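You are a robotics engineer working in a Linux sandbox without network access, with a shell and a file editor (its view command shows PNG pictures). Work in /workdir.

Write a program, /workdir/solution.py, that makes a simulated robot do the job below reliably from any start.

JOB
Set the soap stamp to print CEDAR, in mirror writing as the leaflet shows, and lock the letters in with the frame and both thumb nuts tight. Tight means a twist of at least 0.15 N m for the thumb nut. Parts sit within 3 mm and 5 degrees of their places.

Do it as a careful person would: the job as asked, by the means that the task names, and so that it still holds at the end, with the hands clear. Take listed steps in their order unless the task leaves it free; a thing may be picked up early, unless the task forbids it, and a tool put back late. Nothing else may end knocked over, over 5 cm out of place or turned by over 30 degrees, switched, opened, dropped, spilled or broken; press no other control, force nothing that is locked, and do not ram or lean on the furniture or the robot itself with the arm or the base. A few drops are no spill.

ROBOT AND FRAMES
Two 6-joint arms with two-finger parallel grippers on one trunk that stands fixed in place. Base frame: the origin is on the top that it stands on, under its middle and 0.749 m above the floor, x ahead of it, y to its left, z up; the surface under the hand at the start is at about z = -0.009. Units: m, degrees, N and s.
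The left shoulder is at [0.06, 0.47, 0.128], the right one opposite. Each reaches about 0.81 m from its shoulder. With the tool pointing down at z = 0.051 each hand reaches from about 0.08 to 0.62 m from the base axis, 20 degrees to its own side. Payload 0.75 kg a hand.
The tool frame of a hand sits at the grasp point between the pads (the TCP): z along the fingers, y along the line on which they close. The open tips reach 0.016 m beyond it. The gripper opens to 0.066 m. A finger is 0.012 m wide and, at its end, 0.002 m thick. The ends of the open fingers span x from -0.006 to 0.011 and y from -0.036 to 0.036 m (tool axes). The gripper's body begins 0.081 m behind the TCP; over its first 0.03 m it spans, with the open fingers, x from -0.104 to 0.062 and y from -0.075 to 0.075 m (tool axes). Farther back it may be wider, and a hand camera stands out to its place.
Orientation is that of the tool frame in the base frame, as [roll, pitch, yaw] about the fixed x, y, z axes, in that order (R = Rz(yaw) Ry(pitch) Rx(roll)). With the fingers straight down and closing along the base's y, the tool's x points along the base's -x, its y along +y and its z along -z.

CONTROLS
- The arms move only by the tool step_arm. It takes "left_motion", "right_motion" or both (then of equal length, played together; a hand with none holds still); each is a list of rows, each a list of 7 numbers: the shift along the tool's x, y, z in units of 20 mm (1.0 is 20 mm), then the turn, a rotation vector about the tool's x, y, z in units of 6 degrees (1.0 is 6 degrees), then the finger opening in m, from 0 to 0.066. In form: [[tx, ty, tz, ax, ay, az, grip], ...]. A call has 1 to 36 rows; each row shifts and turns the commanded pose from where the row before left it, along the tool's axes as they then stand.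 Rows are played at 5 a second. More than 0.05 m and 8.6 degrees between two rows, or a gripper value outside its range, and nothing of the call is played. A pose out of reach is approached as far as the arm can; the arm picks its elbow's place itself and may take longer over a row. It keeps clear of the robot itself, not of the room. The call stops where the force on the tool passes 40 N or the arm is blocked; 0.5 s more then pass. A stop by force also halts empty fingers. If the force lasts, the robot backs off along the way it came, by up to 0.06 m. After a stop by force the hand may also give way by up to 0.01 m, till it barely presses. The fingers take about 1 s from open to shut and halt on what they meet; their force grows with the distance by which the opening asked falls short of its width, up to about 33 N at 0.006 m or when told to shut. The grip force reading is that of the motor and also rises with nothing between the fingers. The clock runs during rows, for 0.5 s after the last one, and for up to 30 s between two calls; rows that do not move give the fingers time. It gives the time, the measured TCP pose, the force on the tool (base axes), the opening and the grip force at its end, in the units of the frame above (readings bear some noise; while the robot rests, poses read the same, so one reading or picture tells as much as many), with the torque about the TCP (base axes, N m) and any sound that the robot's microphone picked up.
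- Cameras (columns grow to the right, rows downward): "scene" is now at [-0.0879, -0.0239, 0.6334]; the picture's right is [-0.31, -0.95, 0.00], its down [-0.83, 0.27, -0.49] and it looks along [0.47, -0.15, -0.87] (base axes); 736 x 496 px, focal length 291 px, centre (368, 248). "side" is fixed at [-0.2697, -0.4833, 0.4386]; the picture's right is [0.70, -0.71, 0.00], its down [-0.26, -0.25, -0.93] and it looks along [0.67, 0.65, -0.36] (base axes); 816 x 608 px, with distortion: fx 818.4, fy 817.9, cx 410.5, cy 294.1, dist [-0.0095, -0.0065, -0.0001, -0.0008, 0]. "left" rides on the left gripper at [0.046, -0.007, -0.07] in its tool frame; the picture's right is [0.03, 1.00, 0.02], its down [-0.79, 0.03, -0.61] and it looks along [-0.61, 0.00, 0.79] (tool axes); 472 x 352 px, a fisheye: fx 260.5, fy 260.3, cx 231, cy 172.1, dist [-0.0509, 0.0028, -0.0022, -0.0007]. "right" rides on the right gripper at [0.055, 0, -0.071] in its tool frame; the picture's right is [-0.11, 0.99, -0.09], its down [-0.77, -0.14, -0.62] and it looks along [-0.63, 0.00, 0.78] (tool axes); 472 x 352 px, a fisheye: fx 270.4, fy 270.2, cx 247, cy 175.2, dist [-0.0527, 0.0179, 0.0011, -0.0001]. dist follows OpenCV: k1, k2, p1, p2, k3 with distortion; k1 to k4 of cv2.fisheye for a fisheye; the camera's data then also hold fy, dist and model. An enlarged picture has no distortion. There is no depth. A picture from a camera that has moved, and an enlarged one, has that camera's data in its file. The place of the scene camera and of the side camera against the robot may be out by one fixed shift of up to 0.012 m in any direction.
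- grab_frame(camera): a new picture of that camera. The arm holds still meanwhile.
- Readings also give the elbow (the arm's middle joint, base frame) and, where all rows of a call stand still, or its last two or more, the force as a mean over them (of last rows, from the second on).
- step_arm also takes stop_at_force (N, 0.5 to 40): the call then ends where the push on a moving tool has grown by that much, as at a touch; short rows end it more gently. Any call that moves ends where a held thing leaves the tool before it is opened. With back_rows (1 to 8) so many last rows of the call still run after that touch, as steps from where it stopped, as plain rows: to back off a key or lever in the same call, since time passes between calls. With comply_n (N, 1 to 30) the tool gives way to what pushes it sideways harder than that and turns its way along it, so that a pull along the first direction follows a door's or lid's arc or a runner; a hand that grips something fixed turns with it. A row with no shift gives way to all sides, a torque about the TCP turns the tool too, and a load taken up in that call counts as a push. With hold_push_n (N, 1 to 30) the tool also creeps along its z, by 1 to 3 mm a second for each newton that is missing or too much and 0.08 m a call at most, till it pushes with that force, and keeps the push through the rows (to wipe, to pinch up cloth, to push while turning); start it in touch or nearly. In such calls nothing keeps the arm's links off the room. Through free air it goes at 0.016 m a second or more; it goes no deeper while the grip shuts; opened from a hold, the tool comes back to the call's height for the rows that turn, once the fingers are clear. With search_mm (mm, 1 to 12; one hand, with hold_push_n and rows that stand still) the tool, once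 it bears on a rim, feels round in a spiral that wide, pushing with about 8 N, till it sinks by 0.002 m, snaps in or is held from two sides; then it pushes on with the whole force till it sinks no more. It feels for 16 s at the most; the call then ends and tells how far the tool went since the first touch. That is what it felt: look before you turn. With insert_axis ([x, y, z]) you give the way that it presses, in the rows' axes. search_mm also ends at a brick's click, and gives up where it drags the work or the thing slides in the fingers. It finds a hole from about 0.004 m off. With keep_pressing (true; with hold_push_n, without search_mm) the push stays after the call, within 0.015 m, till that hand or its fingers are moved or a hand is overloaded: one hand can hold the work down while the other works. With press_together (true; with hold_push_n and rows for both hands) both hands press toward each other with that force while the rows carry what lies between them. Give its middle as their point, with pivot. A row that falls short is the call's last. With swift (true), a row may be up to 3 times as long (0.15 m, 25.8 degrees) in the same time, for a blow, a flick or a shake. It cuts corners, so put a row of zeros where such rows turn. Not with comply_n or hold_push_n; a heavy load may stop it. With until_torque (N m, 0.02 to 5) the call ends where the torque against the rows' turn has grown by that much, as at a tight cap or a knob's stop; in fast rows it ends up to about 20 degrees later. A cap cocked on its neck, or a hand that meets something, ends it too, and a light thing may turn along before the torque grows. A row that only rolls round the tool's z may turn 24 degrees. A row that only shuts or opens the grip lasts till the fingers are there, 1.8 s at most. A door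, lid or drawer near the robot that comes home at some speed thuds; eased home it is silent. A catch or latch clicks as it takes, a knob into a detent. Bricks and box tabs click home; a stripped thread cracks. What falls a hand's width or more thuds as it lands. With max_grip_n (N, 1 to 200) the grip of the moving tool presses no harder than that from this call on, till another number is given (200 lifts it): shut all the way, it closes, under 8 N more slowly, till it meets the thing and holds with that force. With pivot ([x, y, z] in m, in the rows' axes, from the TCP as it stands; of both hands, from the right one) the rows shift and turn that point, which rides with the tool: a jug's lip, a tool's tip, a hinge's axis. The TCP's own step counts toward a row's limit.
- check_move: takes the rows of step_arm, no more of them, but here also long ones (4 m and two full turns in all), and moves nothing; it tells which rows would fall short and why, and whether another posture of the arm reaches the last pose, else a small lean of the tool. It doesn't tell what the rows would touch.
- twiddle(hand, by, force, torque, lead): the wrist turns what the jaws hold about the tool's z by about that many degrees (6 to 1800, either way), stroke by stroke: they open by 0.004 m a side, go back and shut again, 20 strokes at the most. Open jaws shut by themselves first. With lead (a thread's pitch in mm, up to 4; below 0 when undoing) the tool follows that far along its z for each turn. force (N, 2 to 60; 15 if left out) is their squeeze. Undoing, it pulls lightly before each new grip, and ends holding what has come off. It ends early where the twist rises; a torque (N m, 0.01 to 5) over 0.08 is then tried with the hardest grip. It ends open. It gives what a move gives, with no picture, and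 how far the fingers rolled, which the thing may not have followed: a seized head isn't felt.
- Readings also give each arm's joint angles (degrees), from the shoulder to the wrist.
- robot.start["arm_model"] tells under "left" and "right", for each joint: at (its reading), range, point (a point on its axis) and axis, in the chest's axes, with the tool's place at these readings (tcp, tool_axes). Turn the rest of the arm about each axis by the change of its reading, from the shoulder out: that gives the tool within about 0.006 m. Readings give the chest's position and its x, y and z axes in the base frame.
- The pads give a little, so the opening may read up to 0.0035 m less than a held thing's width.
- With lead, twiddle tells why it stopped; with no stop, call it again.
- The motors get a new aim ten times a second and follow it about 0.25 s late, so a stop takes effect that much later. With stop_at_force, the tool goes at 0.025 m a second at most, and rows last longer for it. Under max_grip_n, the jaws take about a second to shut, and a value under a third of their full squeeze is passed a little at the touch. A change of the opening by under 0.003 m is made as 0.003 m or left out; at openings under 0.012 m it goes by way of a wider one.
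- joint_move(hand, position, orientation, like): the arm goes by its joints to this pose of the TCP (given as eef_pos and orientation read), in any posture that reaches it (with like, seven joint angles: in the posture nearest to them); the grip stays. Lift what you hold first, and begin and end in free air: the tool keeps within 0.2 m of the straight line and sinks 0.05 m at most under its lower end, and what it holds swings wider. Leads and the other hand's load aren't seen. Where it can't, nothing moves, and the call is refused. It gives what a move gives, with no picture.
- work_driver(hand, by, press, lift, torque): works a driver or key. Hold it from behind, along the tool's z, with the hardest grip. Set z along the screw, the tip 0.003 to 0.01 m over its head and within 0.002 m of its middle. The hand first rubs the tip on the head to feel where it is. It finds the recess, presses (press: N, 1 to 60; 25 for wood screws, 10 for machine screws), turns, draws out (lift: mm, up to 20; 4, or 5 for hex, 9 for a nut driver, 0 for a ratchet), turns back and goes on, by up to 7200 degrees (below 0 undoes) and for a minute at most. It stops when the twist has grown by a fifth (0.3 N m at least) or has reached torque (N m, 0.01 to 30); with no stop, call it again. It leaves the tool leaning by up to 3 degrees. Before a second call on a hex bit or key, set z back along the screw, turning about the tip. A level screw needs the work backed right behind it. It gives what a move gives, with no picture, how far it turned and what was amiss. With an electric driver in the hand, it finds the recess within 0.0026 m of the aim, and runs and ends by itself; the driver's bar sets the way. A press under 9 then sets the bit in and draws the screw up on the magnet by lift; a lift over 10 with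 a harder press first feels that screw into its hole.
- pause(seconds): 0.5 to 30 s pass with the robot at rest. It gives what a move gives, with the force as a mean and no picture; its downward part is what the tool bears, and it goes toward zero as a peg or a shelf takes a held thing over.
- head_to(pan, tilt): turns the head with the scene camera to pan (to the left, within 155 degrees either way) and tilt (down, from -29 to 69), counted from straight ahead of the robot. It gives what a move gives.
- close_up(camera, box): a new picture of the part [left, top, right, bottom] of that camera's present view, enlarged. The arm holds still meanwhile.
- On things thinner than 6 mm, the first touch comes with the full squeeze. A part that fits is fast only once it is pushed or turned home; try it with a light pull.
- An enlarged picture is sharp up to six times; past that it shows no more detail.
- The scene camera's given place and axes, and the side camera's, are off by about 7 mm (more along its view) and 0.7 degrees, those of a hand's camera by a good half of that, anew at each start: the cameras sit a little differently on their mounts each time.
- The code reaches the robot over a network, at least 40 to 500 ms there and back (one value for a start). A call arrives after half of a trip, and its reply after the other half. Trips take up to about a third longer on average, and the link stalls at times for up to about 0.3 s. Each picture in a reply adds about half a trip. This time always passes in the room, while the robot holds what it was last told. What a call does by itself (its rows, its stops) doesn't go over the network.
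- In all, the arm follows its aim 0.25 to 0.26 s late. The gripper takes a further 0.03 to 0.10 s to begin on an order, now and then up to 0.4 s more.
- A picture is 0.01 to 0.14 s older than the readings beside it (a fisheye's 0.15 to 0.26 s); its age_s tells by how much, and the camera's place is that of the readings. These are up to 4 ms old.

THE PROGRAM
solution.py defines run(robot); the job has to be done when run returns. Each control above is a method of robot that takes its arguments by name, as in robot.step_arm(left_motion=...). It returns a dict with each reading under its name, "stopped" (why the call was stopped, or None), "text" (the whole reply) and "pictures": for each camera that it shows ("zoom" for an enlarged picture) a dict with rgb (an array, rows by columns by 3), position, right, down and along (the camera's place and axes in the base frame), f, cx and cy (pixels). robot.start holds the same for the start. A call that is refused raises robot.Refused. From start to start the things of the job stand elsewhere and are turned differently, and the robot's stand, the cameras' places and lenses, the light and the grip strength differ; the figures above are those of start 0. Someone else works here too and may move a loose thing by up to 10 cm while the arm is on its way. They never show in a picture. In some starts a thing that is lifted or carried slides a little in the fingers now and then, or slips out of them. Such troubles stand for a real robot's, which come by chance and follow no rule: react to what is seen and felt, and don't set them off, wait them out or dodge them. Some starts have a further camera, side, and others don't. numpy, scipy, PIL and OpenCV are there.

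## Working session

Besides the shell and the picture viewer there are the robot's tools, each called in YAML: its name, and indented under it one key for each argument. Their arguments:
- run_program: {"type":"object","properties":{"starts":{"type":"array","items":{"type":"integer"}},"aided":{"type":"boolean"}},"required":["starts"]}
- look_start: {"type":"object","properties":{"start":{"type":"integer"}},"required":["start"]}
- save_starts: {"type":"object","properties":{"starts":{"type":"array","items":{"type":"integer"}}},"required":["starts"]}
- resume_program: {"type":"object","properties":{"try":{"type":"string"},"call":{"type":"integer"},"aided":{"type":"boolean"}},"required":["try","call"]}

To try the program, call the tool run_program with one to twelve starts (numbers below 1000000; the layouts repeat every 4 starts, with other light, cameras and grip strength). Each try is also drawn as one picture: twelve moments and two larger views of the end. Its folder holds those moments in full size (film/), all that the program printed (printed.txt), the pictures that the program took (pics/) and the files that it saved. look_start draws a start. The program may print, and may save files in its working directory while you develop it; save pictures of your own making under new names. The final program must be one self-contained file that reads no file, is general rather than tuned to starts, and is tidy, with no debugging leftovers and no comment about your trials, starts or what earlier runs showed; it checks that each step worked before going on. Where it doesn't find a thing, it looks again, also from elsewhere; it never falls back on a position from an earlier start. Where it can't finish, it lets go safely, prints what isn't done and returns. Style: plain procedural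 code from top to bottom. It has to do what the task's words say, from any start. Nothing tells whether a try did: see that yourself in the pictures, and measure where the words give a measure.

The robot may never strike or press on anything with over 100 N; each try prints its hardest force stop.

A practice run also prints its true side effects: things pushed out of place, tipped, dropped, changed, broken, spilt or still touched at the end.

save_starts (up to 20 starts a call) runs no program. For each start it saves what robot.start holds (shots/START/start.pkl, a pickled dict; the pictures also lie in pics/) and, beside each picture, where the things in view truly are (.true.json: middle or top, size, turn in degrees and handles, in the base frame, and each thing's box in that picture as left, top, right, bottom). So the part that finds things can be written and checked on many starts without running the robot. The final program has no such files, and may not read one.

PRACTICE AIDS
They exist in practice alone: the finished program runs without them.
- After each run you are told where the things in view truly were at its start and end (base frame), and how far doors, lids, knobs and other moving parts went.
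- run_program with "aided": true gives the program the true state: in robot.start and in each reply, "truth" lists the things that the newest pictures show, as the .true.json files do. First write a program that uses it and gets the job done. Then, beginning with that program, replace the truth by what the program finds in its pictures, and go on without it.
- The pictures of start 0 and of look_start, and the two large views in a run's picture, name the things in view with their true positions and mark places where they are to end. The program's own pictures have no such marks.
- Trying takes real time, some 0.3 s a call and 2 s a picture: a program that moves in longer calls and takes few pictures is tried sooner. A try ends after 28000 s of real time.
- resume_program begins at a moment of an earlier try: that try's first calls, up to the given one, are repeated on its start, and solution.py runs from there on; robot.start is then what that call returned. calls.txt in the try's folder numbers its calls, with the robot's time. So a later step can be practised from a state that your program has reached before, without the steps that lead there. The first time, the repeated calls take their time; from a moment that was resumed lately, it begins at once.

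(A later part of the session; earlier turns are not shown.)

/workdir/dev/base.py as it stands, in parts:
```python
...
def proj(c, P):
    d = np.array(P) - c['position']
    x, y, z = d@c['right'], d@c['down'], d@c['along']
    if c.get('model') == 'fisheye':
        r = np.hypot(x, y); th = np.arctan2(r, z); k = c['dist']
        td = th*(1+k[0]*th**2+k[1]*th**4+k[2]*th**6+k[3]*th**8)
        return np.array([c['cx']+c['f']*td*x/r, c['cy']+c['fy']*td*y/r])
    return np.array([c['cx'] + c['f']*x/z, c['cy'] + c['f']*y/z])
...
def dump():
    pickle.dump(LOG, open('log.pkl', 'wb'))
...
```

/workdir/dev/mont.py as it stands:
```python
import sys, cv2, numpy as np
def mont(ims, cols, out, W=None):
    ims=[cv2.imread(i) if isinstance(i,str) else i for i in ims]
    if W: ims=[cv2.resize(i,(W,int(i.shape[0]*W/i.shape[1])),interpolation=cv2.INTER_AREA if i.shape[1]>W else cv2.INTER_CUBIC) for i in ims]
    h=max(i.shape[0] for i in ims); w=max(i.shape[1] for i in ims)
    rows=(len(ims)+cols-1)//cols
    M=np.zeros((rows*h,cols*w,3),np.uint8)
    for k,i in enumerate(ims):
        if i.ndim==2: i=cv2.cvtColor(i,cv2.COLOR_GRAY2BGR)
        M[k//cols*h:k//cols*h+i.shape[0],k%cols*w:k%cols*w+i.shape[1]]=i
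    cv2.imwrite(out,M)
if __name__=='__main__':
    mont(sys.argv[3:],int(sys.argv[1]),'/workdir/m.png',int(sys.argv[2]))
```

View /workdir/m.png

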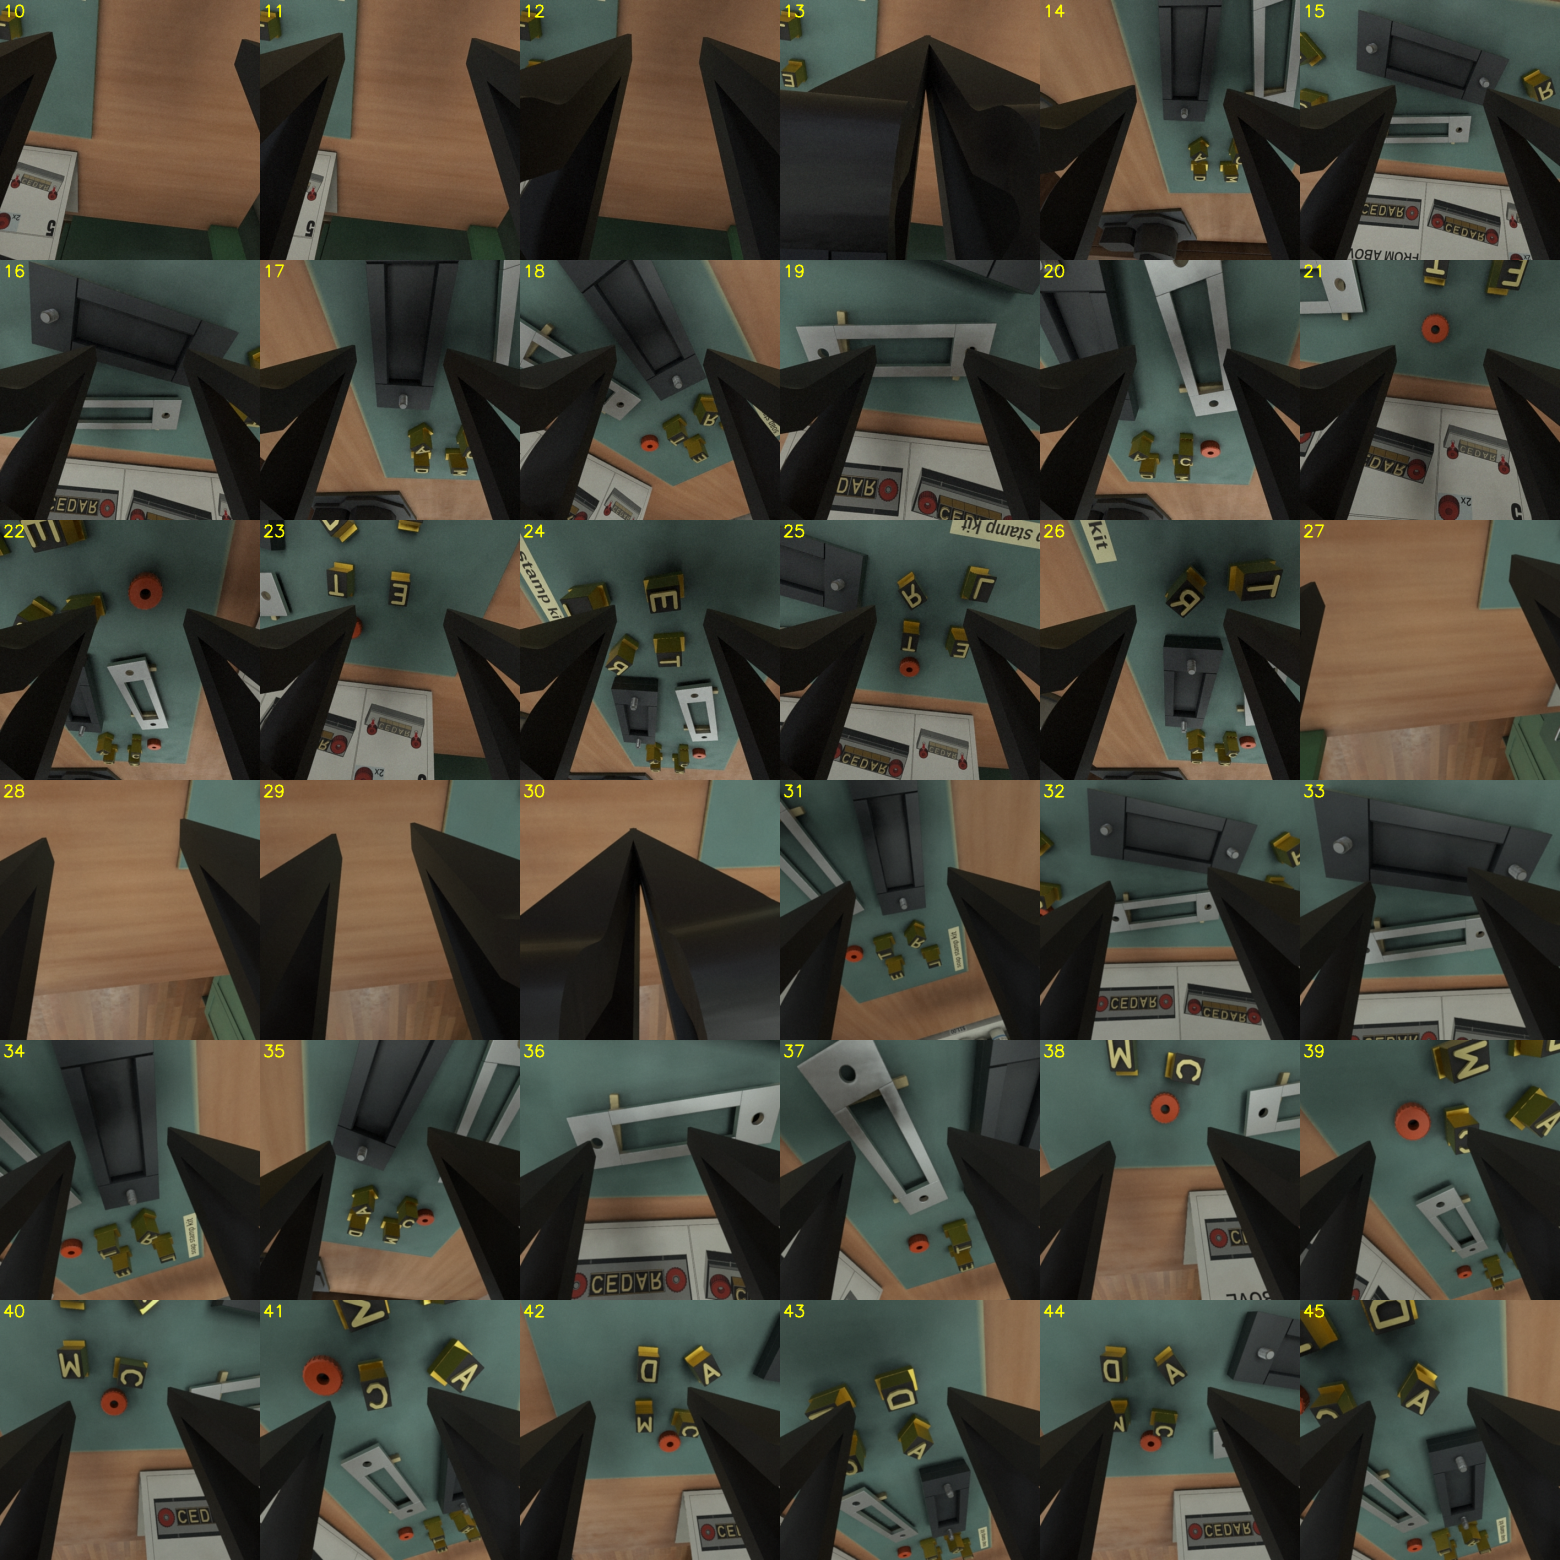

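```bash
cd /workdir; cat > t1.py <<'E'
import sys; sys.path.insert(0,'dev')
from mont import *; import pickle, json
np.set_printoptions(precision=2,suppress=True,linewidth=200)
H=cv2.getPerspectiveTransform(np.float32([(214,149),(598,248),(561,376),(161,267)]),np.float32([(-82.5,29.5),(82.5,29.5),(82.5,-29.5),(-82.5,-29.5)]))
print(cv2.perspectiveTransform(np.float32([[(280,193),(510,254),(483,325),(248,262),(228,217),(537,299)]]),H))
H=cv2.getPerspectiveTransform(np.float32([(258,36),(622,33),(629,119),(254,122)]),np.float32([(-80.5,23.5),(80.5,23.5),(80.5,-23.5),(-80.5,-23.5)]))
print(cv2.perspectiveTransform(np.float32([[(329,54),(552,52),(554,100),(328,102),(292,77),(589,74),(281,77),(304,77)]]),H))
# rectified letter tops from the hand cameras / scene
L=pickle.load(open('runs/005_start0/log.pkl','rb'))
ims=[L[k][1]['pictures']['zoom']['rgb'][...,::-1] for k in (8,9)]+[cv2.resize(L[k][1]['pictures']['zoom']['rgb'][:300,36:436,::-1],None,fx=2.04,fy=2.04,interpolation=cv2.INTER_CUBIC) for k in (12,41)]
mont(ims,2,'m.png')
E
python3 t1.py
```

```text
[[[-48.67  17.08]
  [ 49.46  16.62]
  [ 47.89 -17.14]
  [-49.93 -17.26]
  [-65.08   0.11]
  [ 65.08   0.06]]]
[[[-48.89  13.1 ]
  [ 49.1   13.2 ]
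  [ 48.8  -13.04]
  [-48.88 -13.13]
  [-64.82   0.58]
  [ 64.68   0.91]
  [-69.63   0.63]
  [-59.59   0.53]]]
```

View /workdir/m.png

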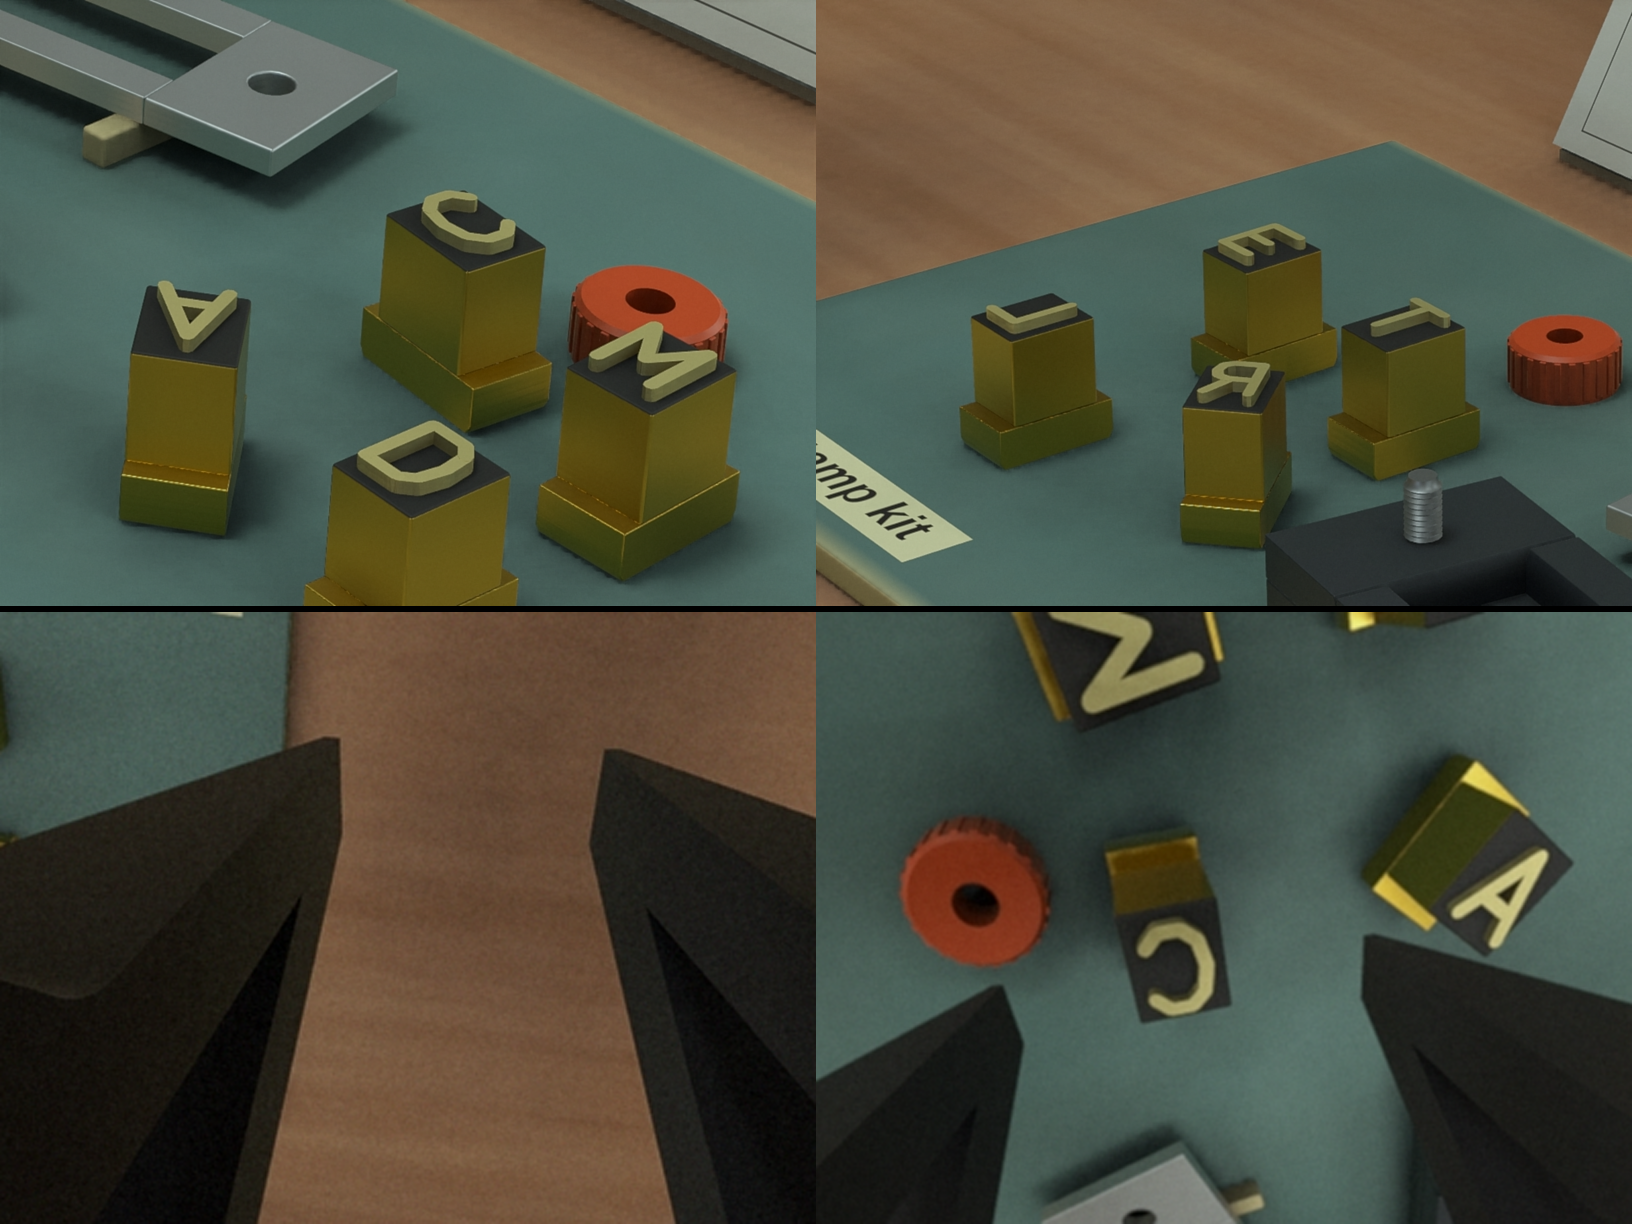

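```bash
cd /workdir; cat > dev/cal.py <<'E'
# offline calibration of part proportions
import sys; sys.path.insert(0,'/workdir/dev')
import numpy as np, cv2, pickle
from scipy.spatial import ConvexHull
from scipy.spatial.transform import Rotation as Rot
from mont import mont
np.set_printoptions(precision=2,suppress=True,linewidth=200)
def tf(p=(0,0,0), r=(0,0,0)):
    T=np.eye(4); T[:3,:3]=Rot.from_rotvec(r,degrees=True).as_matrix(); T[:3,3]=p; return T
inv=np.linalg.inv
def ap(T,P): return P@T[:3,:3].T+T[:3,3]
def view(c):
    T=np.eye(4); T[:3,:3]=Rot.from_matrix(np.array([c['right'],c['down'],c['along']]).T).as_matrix(); T[:3,3]=np.array(c['position'])*1000
    return dict(T=T,f=c['f'],c=np.array([c['cx'],c['cy']]),rgb=c['rgb'],im=cv2.GaussianBlur(c['rgb'].astype(np.float32),(0,0),0.8))
def pr(v,P): return P[:,:2]/P[:,2:]*v['f']+v['c']-OFF
OFF=0.5
D0=dict(hx=70,hy=25,h0=2,h1=18,hf=10,px=41.5,py=14.5,sx=55,sr=3.5,st=32.5,sc=1.2,srt=2.4, bx=8,fy=13.5,fz=8,by=10,bz=28, kx=68,ky=20,kz=5.5,wx=41.5,wy=11,kr=4.2,khx=55,k0=6.5, nr=11.3,nt=10.3,nz=11,nh=3.7)
def seg(a,b,n):
    a=np.array(a,float);b=np.array(b,float); t=(np.arange(n)+1)/(n+1)
    return np.c_[a+t[:,None]*(b-a),np.tile((b-a)/np.linalg.norm(b-a),(n,1))]
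def rect(x,y,z,nx,ny): return [seg((-x,s*y,z),(x,s*y,z),nx) for s in(1,-1)]+[seg((s*x,-y,z),(s*x,y,z),ny) for s in(1,-1)]
def posts(x,y,z0,z1,n): return [seg((a*x,b*y,z0),(a*x,b*y,z1),n) for a in(1,-1) for b in(1,-1)]
def circ(x,r,z,n):
    a=np.arange(n)*2*np.pi/n; return [np.c_[x+r*np.cos(a),r*np.sin(a),z+0*a,-np.sin(a),np.cos(a),0*a]]
def sil(x,r,z0,z1,eye,n):
    d=eye[:2]-[x,0]; L=np.linalg.norm(d); a=np.arctan2(d[1],d[0]); b=np.arccos(min(1,r/L))
    return [seg((x+r*np.cos(c),r*np.sin(c),z0),(x+r*np.cos(c),r*np.sin(c),z1),n) for c in(a+b,a-b)]
def box(x0,x1,y0,y1,z0,z1): return np.array([[1,0,0,-x1],[-1,0,0,x0],[0,1,0,-y1],[0,-1,0,y0],[0,0,1,-z1],[0,0,-1,z0]],float)
def cyl(x,r,z0,z1):
    a=np.arange(24)*np.pi/12; return np.r_[np.c_[np.cos(a),np.sin(a),0*a,-r*.98-x*np.cos(a)],[[0,0,1,-z1],[0,0,-1,z0]]]
class N: 
    def __init__(s,d): s.__dict__=d
def edges(kind,D,eye):
    d=N(D)
    if kind=='holder':
        E=rect(d.hx,d.hy,d.h1,50,20)+rect(d.hx,d.hy,d.h0,25,10)+posts(d.hx,d.hy,d.h0,d.h1,6)+rect(d.px,d.py,d.h1,30,12)
        for s in(1,-1): E+=sil(s*d.sx,d.sr,d.h1,d.st-d.sc,eye,6)+circ(s*d.sx,d.srt,d.st,10)+circ(s*d.sx,d.sr,d.h1,10)
    elif kind=='block':
        E=rect(d.bx,d.by,d.bz,7,8)+posts(d.bx,d.by,d.fz,d.bz,8)+posts(d.bx,d.fy,0,d.fz,3)+rect(d.bx,d.fy,0,5,8)+rect(d.bx,d.fy,d.fz,7,1)[:2]+rect(d.bx,d.by,d.fz,3,1)[:2]
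    elif kind=='frame':
        E=rect(d.kx,d.ky,d.kz,50,15)+rect(d.kx,d.ky,0,25,8)+rect(d.wx,d.wy,d.kz,30,9)+rect(d.wx,d.wy,0,15,4)+circ(d.khx,d.kr,d.kz,16)+circ(-d.khx,d.kr,d.kz,16)
        E=[e+[0,0,d.k0,0,0,0] for e in E]
    else:
        E=circ(0,d.nt,d.nz,24)+circ(0,d.nh,d.nz,16)+sil(0,d.nr,1,d.nz-1,eye,5)+circ(0,d.nr,0.7,24)
    return np.concatenate(E)
def solids(kind,D):
    d=N(D)
    def wall(X,Y,x,y,z0,z1): return [box(-X,-x,-Y,Y,z0,z1),box(x,X,-Y,Y,z0,z1),box(-X,X,y,Y,z0,z1),box(-X,X,-Y,-y,z0,z1)]
    if kind=='holder': return wall(d.hx,d.hy,d.px,d.py,d.h0,d.h1)+[box(-d.hx,d.hx,-d.hy,d.hy,d.h0,d.hf)]+[cyl(s*d.sx,d.sr,d.h1-1,d.st-d.sc) for s in(1,-1)]
    if kind=='block': return [box(-d.bx,d.bx,-d.fy,d.fy,0,d.fz),box(-d.bx,d.bx,-d.by,d.by,0,d.bz),box(-6,6,-8,8,20,30)]
    if kind=='frame': return wall(d.kx,d.ky,d.wx,d.wy,d.k0,d.k0+d.kz)
    return [cyl(0,d.nr,0.7,d.nz-1)]
def hidden(P,eye,S):
    out=np.zeros(len(P),bool)
    for A in S:
        a=P@A[:,:3].T+A[:,3]+0.1; b=(eye-P)@A[:,:3].T; t=-a/np.where(np.abs(b)<1e-9,1e-9,b)
        out|=np.maximum(np.where(b<0,t,0).max(1),0)<np.minimum(np.where(b>=0,t,1).min(1),1)
    return out
def search(v,uv,n,L):
    t=np.c_[-n[:,1],n[:,0]]; k=np.arange(-L-1,L+1.1,0.5)
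    G=(uv[:,None,None]+n[:,None,None]*k[None,:,None,None]+t[:,None,None]*np.arange(-2,3)[None,None,:,None]).astype(np.float32)
    p=cv2.remap(v['im'],G.reshape(len(uv),-1,2),None,cv2.INTER_CUBIC,borderMode=cv2.BORDER_REPLICATE).reshape(len(uv),len(k),5,3).mean(2)
    g=np.linalg.norm(p[:,2:]-p[:,:-2],axis=2); k=k[1:-1]
    pk=(g[:,1:-1]>=g[:,2:])&(g[:,1:-1]>g[:,:-2]); sc=pk*np.sqrt(g[:,1:-1])*np.exp(-k[1:-1]**2/L**2)
    i=sc.argmax(1)+1; r=np.arange(len(uv)); a,b,c=g[r,i-1],g[r,i],g[r,i+1]
    return k[i]+0.5*np.clip(0.5*(a-c)/np.minimum(a-2*b+c,-1e-6),-.5,.5), b*(sc.max(1)>0)
def kind(n): return 'holder' if 'holder' in n else 'block' if 'block' in n else 'frame' if 'frame' in n else 'nut' if 'nut' in n else None
def bundle(views,objs,cams,D,s,free,Ls,fixobj=False,mask=None):
    # views: (view, cam index); objs: [kind, x,y,yaw]
    names=list(free); nc=len(cams); no=len(objs)
    for L in Ls:
        def unpack(x):
            D1=dict(D); [D1.__setitem__(n,D[n]+x[i]) for i,n in enumerate(names)]; x=x[len(names):]
            C=[tf(x[6*i:6*i+3]+PIV,x[6*i+3:6*i+6])@tf(-PIV)@c for i,c in enumerate(cams)]; x=x[6*nc:]
            O=[[o[0],*(np.array(o[1:])+x[3*i:3*i+3])] for i,o in enumerate(objs)]
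            return D1,C,O
        PIV=np.array([objs[0][1],objs[0][2],0.])
        M=lambda o: tf((o[1],o[2],0),(0,0,o[3]))@np.diag([s,s,s,1])
        obs=[]
        for v,ci in views:
            for oi,o in enumerate(objs):
                eye=cams[ci][:3,3]; E=edges(o[0],D,ap(inv(M(o)),eye)); W=ap(M(o),E[:,:3]); A=inv(cams[ci])@M(o)
                Pc=ap(A,E[:,:3]); uv=pr(v,Pc); t=pr(v,ap(A,E[:,:3]+0.1*E[:,3:]))-uv; n=np.c_[t[:,1],-t[:,0]]; n/=np.linalg.norm(n,axis=1)[:,None]+1e-9
                ok=(Pc[:,2]>10)&(uv>4).all(1)&(uv<np.array(v['im'].shape[1::-1])-5).all(1)
                if 'mask' in v: ok[ok]&=~v['mask'][uv[ok,1].astype(int),uv[ok,0].astype(int)]
                for o2 in objs:
                    if ok.any(): ok[ok]&=~hidden(ap(inv(M(o2)),W[ok]),ap(inv(M(o2)),eye),solids(o2[0],D))
                if ok.sum()<3: continue
                d,g=search(v,uv[ok],n[ok],L)
                obs.append((v,ci,oi,ok,n[ok],uv[ok]+n[ok]*d[:,None],np.clip((g-1)/4,0,1),uv[ok]))
        def res(x,sel=None):
            D1,C,O=unpack(x); out=[]
            for k,(v,ci,oi,ok,n,tg,w,_) in enumerate(obs):
                if sel and not sel(ci,oi): out.append(base[k]); continue
                o=O[oi]; E=edges(o[0],D1,ap(inv(M(o)),C[ci][:3,3]))[ok]
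                out.append(((pr(v,ap(inv(C[ci])@M(o),E[:,:3]))-tg)*n).sum(1))
            return out
        nx=len(names)+6*nc+3*no; base=res(np.zeros(nx)); r=np.concatenate(base); w0=np.concatenate([o[6] for o in obs])
        J=np.zeros((len(r),nx))
        for i in range(nx-(3*no if fixobj else 0)):
            j=i-len(names); sel=None if j<0 else (lambda c,o:c==j//6) if j<6*nc else (lambda c,o:o==(j-6*nc)//3)
            J[:,i]=(np.concatenate(res(np.eye(nx)[i]*1e-3,sel))-r)/1e-3
        x=np.zeros(nx); reg=np.full(nx,0.05); reg[len(names)+6*nc:][:3]=1e6; reg[:len(names)]=3
        for it in range(8):
            e=r+J@x; w=w0/(1+(e/max(0.5,L/4))**2)**2
            x=-np.linalg.solve(J.T@(J*w[:,None])+np.diag(reg),J.T@(w*r))
        D,cams,objs=unpack(x)
    return objs,cams,D,obs,np.sqrt((w*e*e).sum()/w.sum())
def draw(v,obs,z=1):
    im=cv2.resize(v['rgb'][...,::-1],None,fx=z,fy=z,interpolation=cv2.INTER_CUBIC)
    for o in obs:
        if o[0] is v:
            for u,t in zip(o[7],o[5]): cv2.circle(im,tuple((((u+.5)*z-.5)*16).astype(int)),14,(0,255,0) if np.linalg.norm(u-t)<1 else (0,0,255),-1,cv2.LINE_AA,4)
    return im
def load(run):
    L=pickle.load(open(f'/workdir/runs/{run}/log.pkl','rb')); T=[t for t in L[0][1]['truth'] if kind(t['name'])]
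    s=T[0]['size'][0]/0.14; z0=T[0]['foot_top_z'][0]*1000
    objs=[[kind(t['name']),t['centre'][0]*1000,t['centre'][1]*1000,t['yaw']] for t in T]
    views=[(view(r['pictures']['zoom']),int(t=='side')) for t,r,_ in L if t in('scene','side')]
    cams=[tf((0,0,-z0))@[v for v,c in views if c==k][0]['T'] for k in range(max(c for v,c in views)+1)]
    return L,T,s,z0,objs,views,cams
def coarse(vs,objs,cam,D,s,R,rolls=(0,)):
    best=(-1,)
    for roll in rolls:
        c=cam@tf(r=(0,0,roll)); S=0
        k=np.arange(-R,R+1,2)
        for v in vs:
            g=cv2.GaussianBlur(v['im'],(0,0),1.5); gx=cv2.Sobel(g,-1,1,0)/8; gy=cv2.Sobel(g,-1,0,1)/8
            if 'maps' not in v: v['maps']=np.array([cv2.GaussianBlur(np.tanh(np.linalg.norm(gx*np.cos(a)+gy*np.sin(a),axis=2)/4)-np.tanh(np.linalg.norm(-gx*np.sin(a)+gy*np.cos(a),axis=2)/4),(0,0),1.5) for a in np.arange(8)*np.pi/8])
            for o in objs:
                M=tf((o[1],o[2],0),(0,0,o[3]))@np.diag([s,s,s,1]); eye=ap(inv(M),c[:3,3]); E=edges(o[0],D,eye); E=E[~hidden(E[:,:3],eye,solids(o[0],D))]; A=inv(c)@M
                E=E[ap(A,E[:,:3])[:,2]>10]
                uv=pr(v,ap(A,E[:,:3])); t=pr(v,ap(A,E[:,:3]+0.1*E[:,3:]))-uv; b=np.round(np.arctan2(-t[:,0],t[:,1])/np.pi*8).astype(int)%8
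                H,W=v['im'].shape[:2]; ok=(uv>0).all(1)&(uv<[W,H]).all(1); u=uv[ok].round().astype(int)
                S=S+v['maps'][b[ok,None,None],np.clip(u[:,1,None,None]+k[:,None],0,H-1),np.clip(u[:,0,None,None]+k,0,W-1)].sum(0)
        j,i=np.unravel_index(S.argmax(),S.shape)
        if S.max()>best[0]: best=(S.max(),c@tf(r=np.degrees([k[j]/v['f'],-k[i]/v['f'],0])))
    return best[1]
if __name__=='__main__':
    out={}
    for st in range(4):
        L,T,s,z0,objs,views,cams=load(f'005_start{st}'); c0=cams
        cams=[coarse([v for v,c in views if c==k],objs,cams[k],D0,s,120) for k in range(len(cams))]
        objs,cams,D,obs,e=bundle(views,objs,cams,D0,s,[],[12,8,6],fixobj=True)
        objs,cams,D,obs,e=bundle(views,objs,cams,D,s,[k for k in D0 if k not in('hx','sc')],[6,5,4,3,2])
        print(st,s,len(cams),e,' '.join(f'{k}={v:.2f}' for k,v in D.items()))
        for a,b in zip(c0,cams): print('  cam',b[:3,3]-a[:3,3],Rot.from_matrix(b[:3,:3]@a[:3,:3].T).as_rotvec(degrees=True))
        out[st]=(objs,cams,D,s,z0)
        if st==0: mont([draw(views[k][0],obs) for k in (0,1,3,5)],2,'/workdir/m.png')
    pickle.dump(out,open('/workdir/dev/cal.pkl','wb'))
E
time python3 dev/cal.py
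```

```text
0 1.1785714285714286 2 0.17921804563313695 hx=70.00 hy=25.04 h0=1.89 h1=19.60 hf=10.00 px=41.88 py=14.80 sx=54.72 sr=3.55 st=32.35 sc=1.20 srt=2.66 bx=7.92 fy=13.43 fz=8.40 by=9.67 bz=27.56 kx=68.00 ky=19.69 kz=5.06 wx=41.44 wy=10.73 kr=4.12 khx=54.72 k0=6.54 nr=12.02 nt=10.76 nz=10.73 nh=3.81
  cam [  6.89   4.99 -10.79] [ 0.04 -0.25  0.05]
  cam [-1.22  3.8  -6.11] [0.52 0.14 0.15]
1 1.0285714285714285 2 0.19642752675008487 hx=70.00 hy=25.05 h0=1.81 h1=19.52 hf=10.00 px=41.87 py=14.87 sx=54.80 sr=3.51 st=32.23 sc=1.20 srt=2.63 bx=7.96 fy=13.46 fz=8.31 by=9.78 bz=27.48 kx=68.10 ky=19.54 kz=5.44 wx=41.56 wy=10.95 kr=4.14 khx=54.77 k0=7.05 nr=12.10 nt=10.78 nz=10.64 nh=3.81
  cam [  3.83  -9.37 -15.19] [0.21 0.33 0.07]
  cam [11.63  1.25 -6.8 ] [ 0.51 -0.32  0.77]
2 1.1785714285714286 2 0.2442191399918998 hx=70.00 hy=25.74 h0=2.79 h1=20.86 hf=10.00 px=41.59 py=15.21 sx=54.80 sr=3.46 st=35.77 sc=1.20 srt=3.15 bx=8.15 fy=13.79 fz=8.60 by=10.09 bz=28.48 kx=68.78 ky=20.39 kz=5.26 wx=41.50 wy=11.22 kr=4.26 khx=55.00 k0=5.82 nr=12.33 nt=11.06 nz=10.60 nh=3.92
  cam [ 8.56 -2.98  1.46] [ 0.32 -0.73  0.58]
  cam [ -7.13 -12.14   2.18] [-0.12 -0.15 -0.26]
3 1.1785714285714286 2 0.21164305336187775 hx=70.00 hy=24.77 h0=1.81 h1=18.29 hf=10.00 px=41.96 py=14.52 sx=54.75 sr=3.56 st=32.07 sc=1.20 srt=2.62 bx=7.88 fy=13.42 fz=8.46 by=9.79 bz=27.47 kx=67.93 ky=19.60 kz=5.31 wx=41.47 wy=10.86 kr=4.07 khx=54.61 k0=6.08 nr=12.14 nt=10.76 nz=10.56 nh=3.77
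  cam [ 4.22 -5.76 -7.37] [ 0.65 -0.33  0.79]
  cam [11.71  6.57 -7.13] [0.15 0.2  0.71]
real	0m27.950s
user	0m30.734s
sys	0m0.831s
```

View /workdir/m.png

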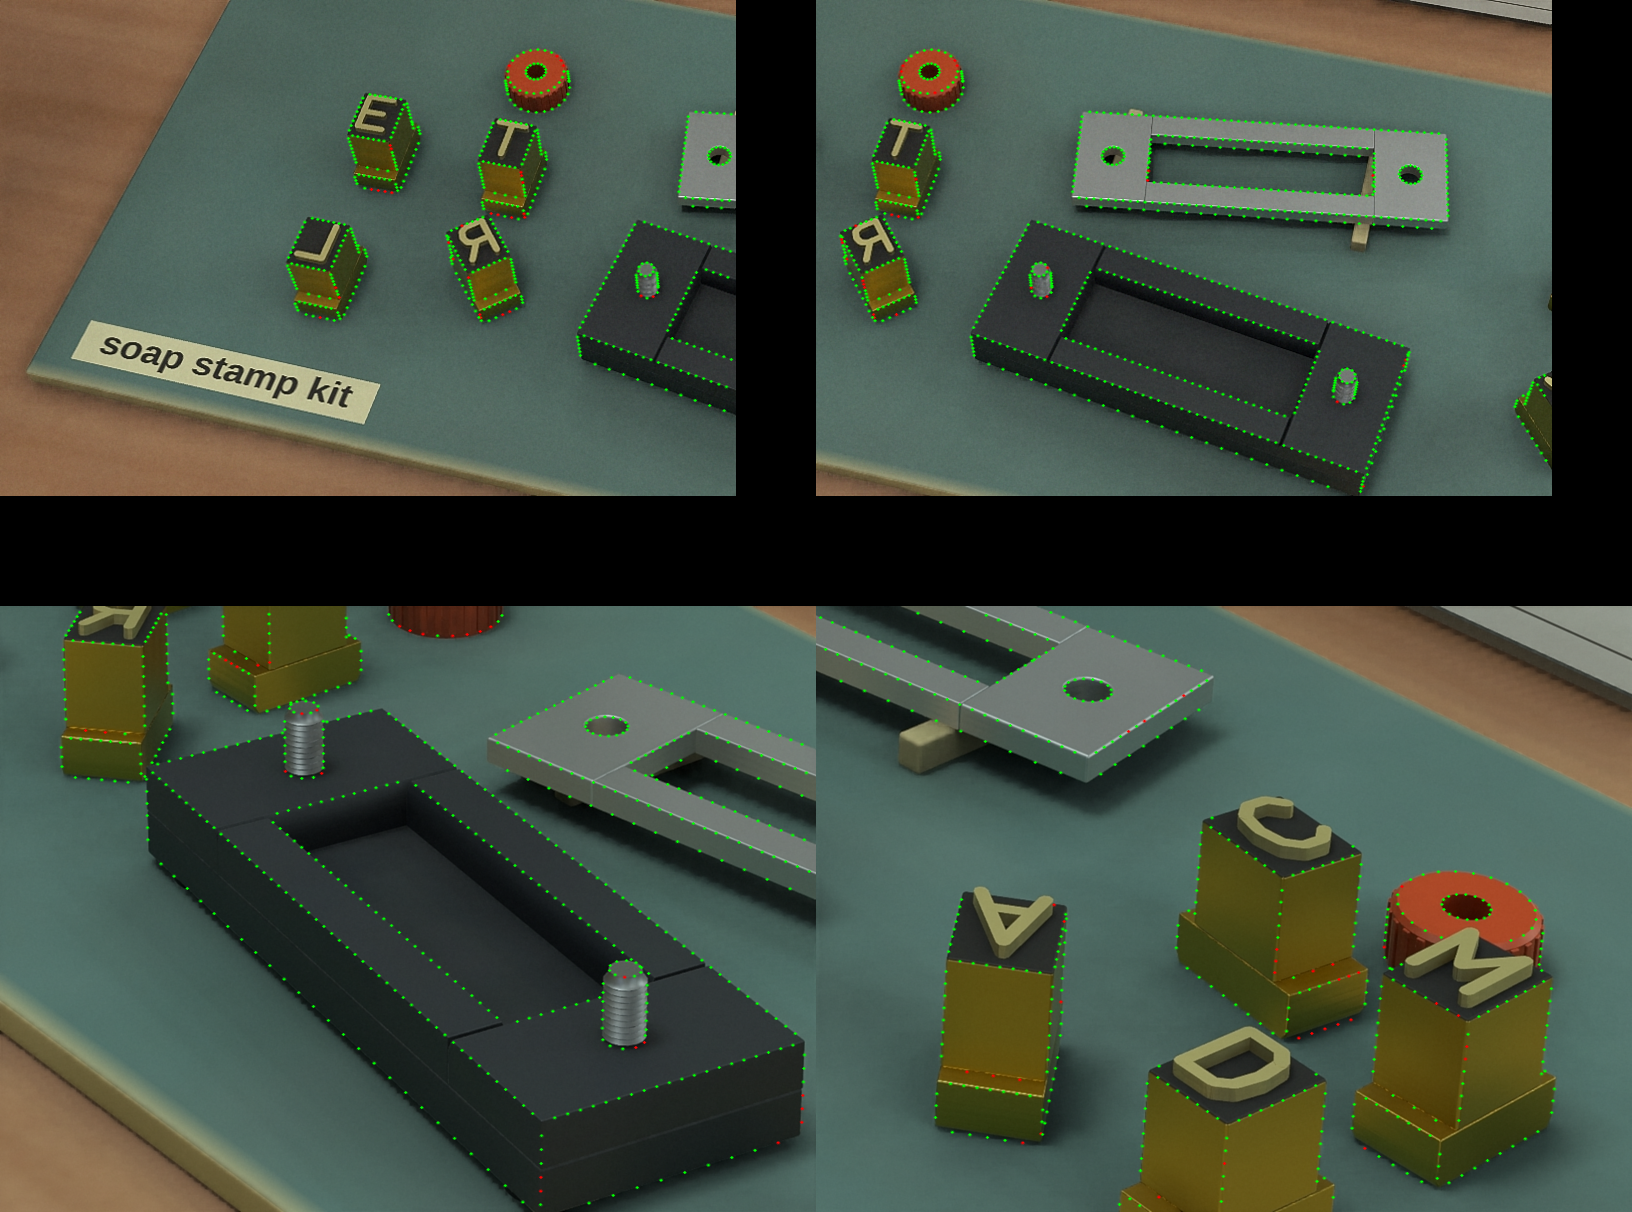

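```bash
cd /workdir; sed -i 's/^D0=dict.*/D0=dict(hx=70,hy=25,h0=1.85,h1=19.55,hf=11,px=41.87,py=14.8,sx=54.75,sr=3.53,st=32.3,sc=1.2,srt=2.64, bx=7.94,fy=13.45,fz=8.35,by=9.75,bz=27.5, kx=68,ky=19.6,kz=5.3,wx=41.5,wy=10.85,kr=4.13,khx=54.75,k0=6.5, nr=12.05,nt=10.77,nz=10.7,nh=3.8)/' dev/cal.py; python3 dev/cal.py; cat > dev/cal2.py <<'E'
from cal import *
import cal
C=pickle.load(open('/workdir/dev/cal.pkl','rb')); out={}
for st in map(int,sys.argv[1:]):
    L,T,s,z0,objs,views,cams=load(f'005_start{st}'); objs,cams,D,s,z0=C[st]; info=[]
    for h in('left','right'):
        hs=[(r,x) for t,r,x in L if t=='hand' and x[0]==h]
        mx=np.max([cv2.GaussianBlur(r['pictures']['zoom']['rgb'],(0,0),1.5).max(2) for r,x in hs],0)
        mask=cv2.dilate(cv2.morphologyEx((mx<0.5*np.median(mx[:100])).astype(np.uint8),cv2.MORPH_CLOSE,np.ones((25,25))),np.ones((11,11)))>0
        for r,x in hs:
            v=view(r['pictures']['zoom']); v['mask']=mask; c0=tf((0,0,-z0))@v['T']
            c=coarse([v],objs,c0,D,s,60,(-6,-4,-2,0,2,4,6))
            _,(c,),_,obs,e=bundle([(v,0)],objs,[c],D,s,[],[10,10,8,6,4,3,3],fixobj=True)
            good=np.mean(np.concatenate([np.linalg.norm(o[5]-o[7],axis=1)<1 for o in obs]))
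            del v['maps']
            if good>0.7: views.append((v,len(cams))); info.append((len(cams),h,x,c0)); cams.append(c)
            else: print('bad',h,good)
    objs,cams,D,obs,e=bundle(views,objs,cams,D,s,[k for k in D0 if k not in('hx','sc')],[3,2,2])
    print(st,s,len(cams),e,' '.join(f'{k}={v:.2f}' for k,v in D.items()))
    pickle.dump((objs,cams,D,s,z0,info),open(f'/workdir/dev/cal2_{st}.pkl','wb'))
    if st==0: mont([draw(views[k][0],obs) for k in (8,10,15,19,22,30)],3,'/workdir/m.png')
E
export OMP_NUM_THREADS=1; time (python3 dev/cal2.py 0 1 & python3 dev/cal2.py 2 3; wait)
```

```text
0 1.1785714285714286 2 0.17922068411145722 hx=70.00 hy=25.04 h0=1.90 h1=19.60 hf=11.00 px=41.88 py=14.80 sx=54.72 sr=3.55 st=32.35 sc=1.20 srt=2.66 bx=7.92 fy=13.43 fz=8.41 by=9.67 bz=27.56 kx=68.00 ky=19.69 kz=5.06 wx=41.44 wy=10.73 kr=4.12 khx=54.72 k0=6.55 nr=12.02 nt=10.76 nz=10.73 nh=3.81
  cam [  6.86   4.96 -10.8 ] [ 0.04 -0.26  0.05]
  cam [-1.23  3.8  -6.09] [0.52 0.14 0.15]
1 1.0285714285714285 2 0.19647333775333845 hx=70.00 hy=25.05 h0=1.81 h1=19.52 hf=11.00 px=41.87 py=14.87 sx=54.80 sr=3.51 st=32.23 sc=1.20 srt=2.63 bx=7.96 fy=13.46 fz=8.31 by=9.78 bz=27.48 kx=68.11 ky=19.54 kz=5.43 wx=41.55 wy=10.95 kr=4.14 khx=54.77 k0=7.05 nr=12.10 nt=10.78 nz=10.63 nh=3.81
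  cam [  3.83  -9.35 -15.18] [0.21 0.33 0.07]
  cam [11.63  1.25 -6.81] [ 0.51 -0.32  0.77]
2 1.1785714285714286 2 0.23396986873618086 hx=70.00 hy=25.60 h0=2.46 h1=20.42 hf=11.00 px=41.65 py=15.13 sx=54.64 sr=3.56 st=33.41 sc=1.20 srt=2.69 bx=8.11 fy=13.69 fz=8.54 by=10.00 bz=27.98 kx=68.69 ky=20.26 kz=5.23 wx=41.40 wy=11.15 kr=4.22 khx=55.01 k0=5.49 nr=12.35 nt=10.98 nz=10.52 nh=3.90
  cam [10.92 -3.57 -3.29] [ 0.34 -0.72  0.61]
  cam [-5.17 -9.6  -0.62] [-0.02 -0.07 -0.18]
3 1.1785714285714286 2 0.1960894703567356 hx=70.00 hy=25.08 h0=1.83 h1=19.49 hf=11.00 px=41.86 py=14.89 sx=54.78 sr=3.50 st=32.17 sc=1.20 srt=2.66 bx=7.92 fy=13.41 fz=8.43 by=9.80 bz=27.45 kx=68.06 ky=19.59 kz=5.30 wx=41.55 wy=10.86 kr=4.07 khx=54.71 k0=6.13 nr=12.13 nt=10.77 nz=10.62 nh=3.78
  cam [ 3.72 -6.52 -6.51] [ 0.72 -0.37  0.8 ]
  cam [12.48  6.84 -8.04] [0.19 0.15 0.72]
bad left 0.5883361921097771
bad left 0.6814814814814815
bad left 0.482897384305835
bad left 0.5536723163841808
bad left 0.6047297297297297
bad left 0.667063020214031
bad right 0.6784810126582278
bad right 0.6638477801268499
bad right 0.6619519094766619
bad right 0.6116625310173698
bad right 0.6815703380588877
bad right 0.6863799283154122
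2 1.1785714285714286 18 0.22990983457533182 hx=70.00 hy=25.17 h0=1.85 h1=19.69 hf=11.00 px=42.06 py=14.92 sx=54.75 sr=3.51 st=32.47 sc=1.20 srt=2.64 bx=7.97 fy=13.52 fz=8.37 by=9.81 bz=27.46 kx=68.45 ky=19.91 kz=5.09 wx=41.58 wy=10.92 kr=4.16 khx=54.96 k0=5.63 nr=12.19 nt=10.91 nz=10.47 nh=3.80
3 1.1785714285714286 30 0.20571533528896951 hx=70.00 hy=25.09 h0=1.88 h1=19.58 hf=11.00 px=41.91 py=14.87 sx=54.79 sr=3.52 st=32.29 sc=1.20 srt=2.65 bx=7.88 fy=13.43 fz=8.36 by=9.78 bz=27.52 kx=68.11 ky=19.68 kz=5.11 wx=41.49 wy=10.75 kr=4.01 khx=54.73 k0=6.35 nr=12.05 nt=10.85 nz=10.69 nh=3.68
bad right 0.5051334702258727
0 1.1785714285714286 29 0.1980229545372703 hx=70.00 hy=25.07 h0=1.98 h1=19.66 hf=11.00 px=41.90 py=14.83 sx=54.74 sr=3.56 st=32.44 sc=1.20 srt=2.63 bx=7.89 fy=13.42 fz=8.39 by=9.74 bz=27.60 kx=68.12 ky=19.69 kz=5.05 wx=41.42 wy=10.74 kr=4.05 khx=54.74 k0=6.58 nr=11.99 nt=10.79 nz=10.77 nh=3.72
bad left 0.5641399416909622
bad left 0.6129032258064516
1 1.0285714285714285 28 0.20376832392167246 hx=70.00 hy=25.04 h0=1.90 h1=19.60 hf=11.00 px=41.94 py=14.85 sx=54.76 sr=3.52 st=32.32 sc=1.20 srt=2.64 bx=7.88 fy=13.43 fz=8.37 by=9.76 bz=27.53 kx=68.15 ky=19.65 kz=5.00 wx=41.50 wy=10.81 kr=4.02 khx=54.77 k0=7.52 nr=12.01 nt=10.82 nz=10.75 nh=3.65
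real	1m0.679s
user	1m57.199s
sys	0m0.973s
```

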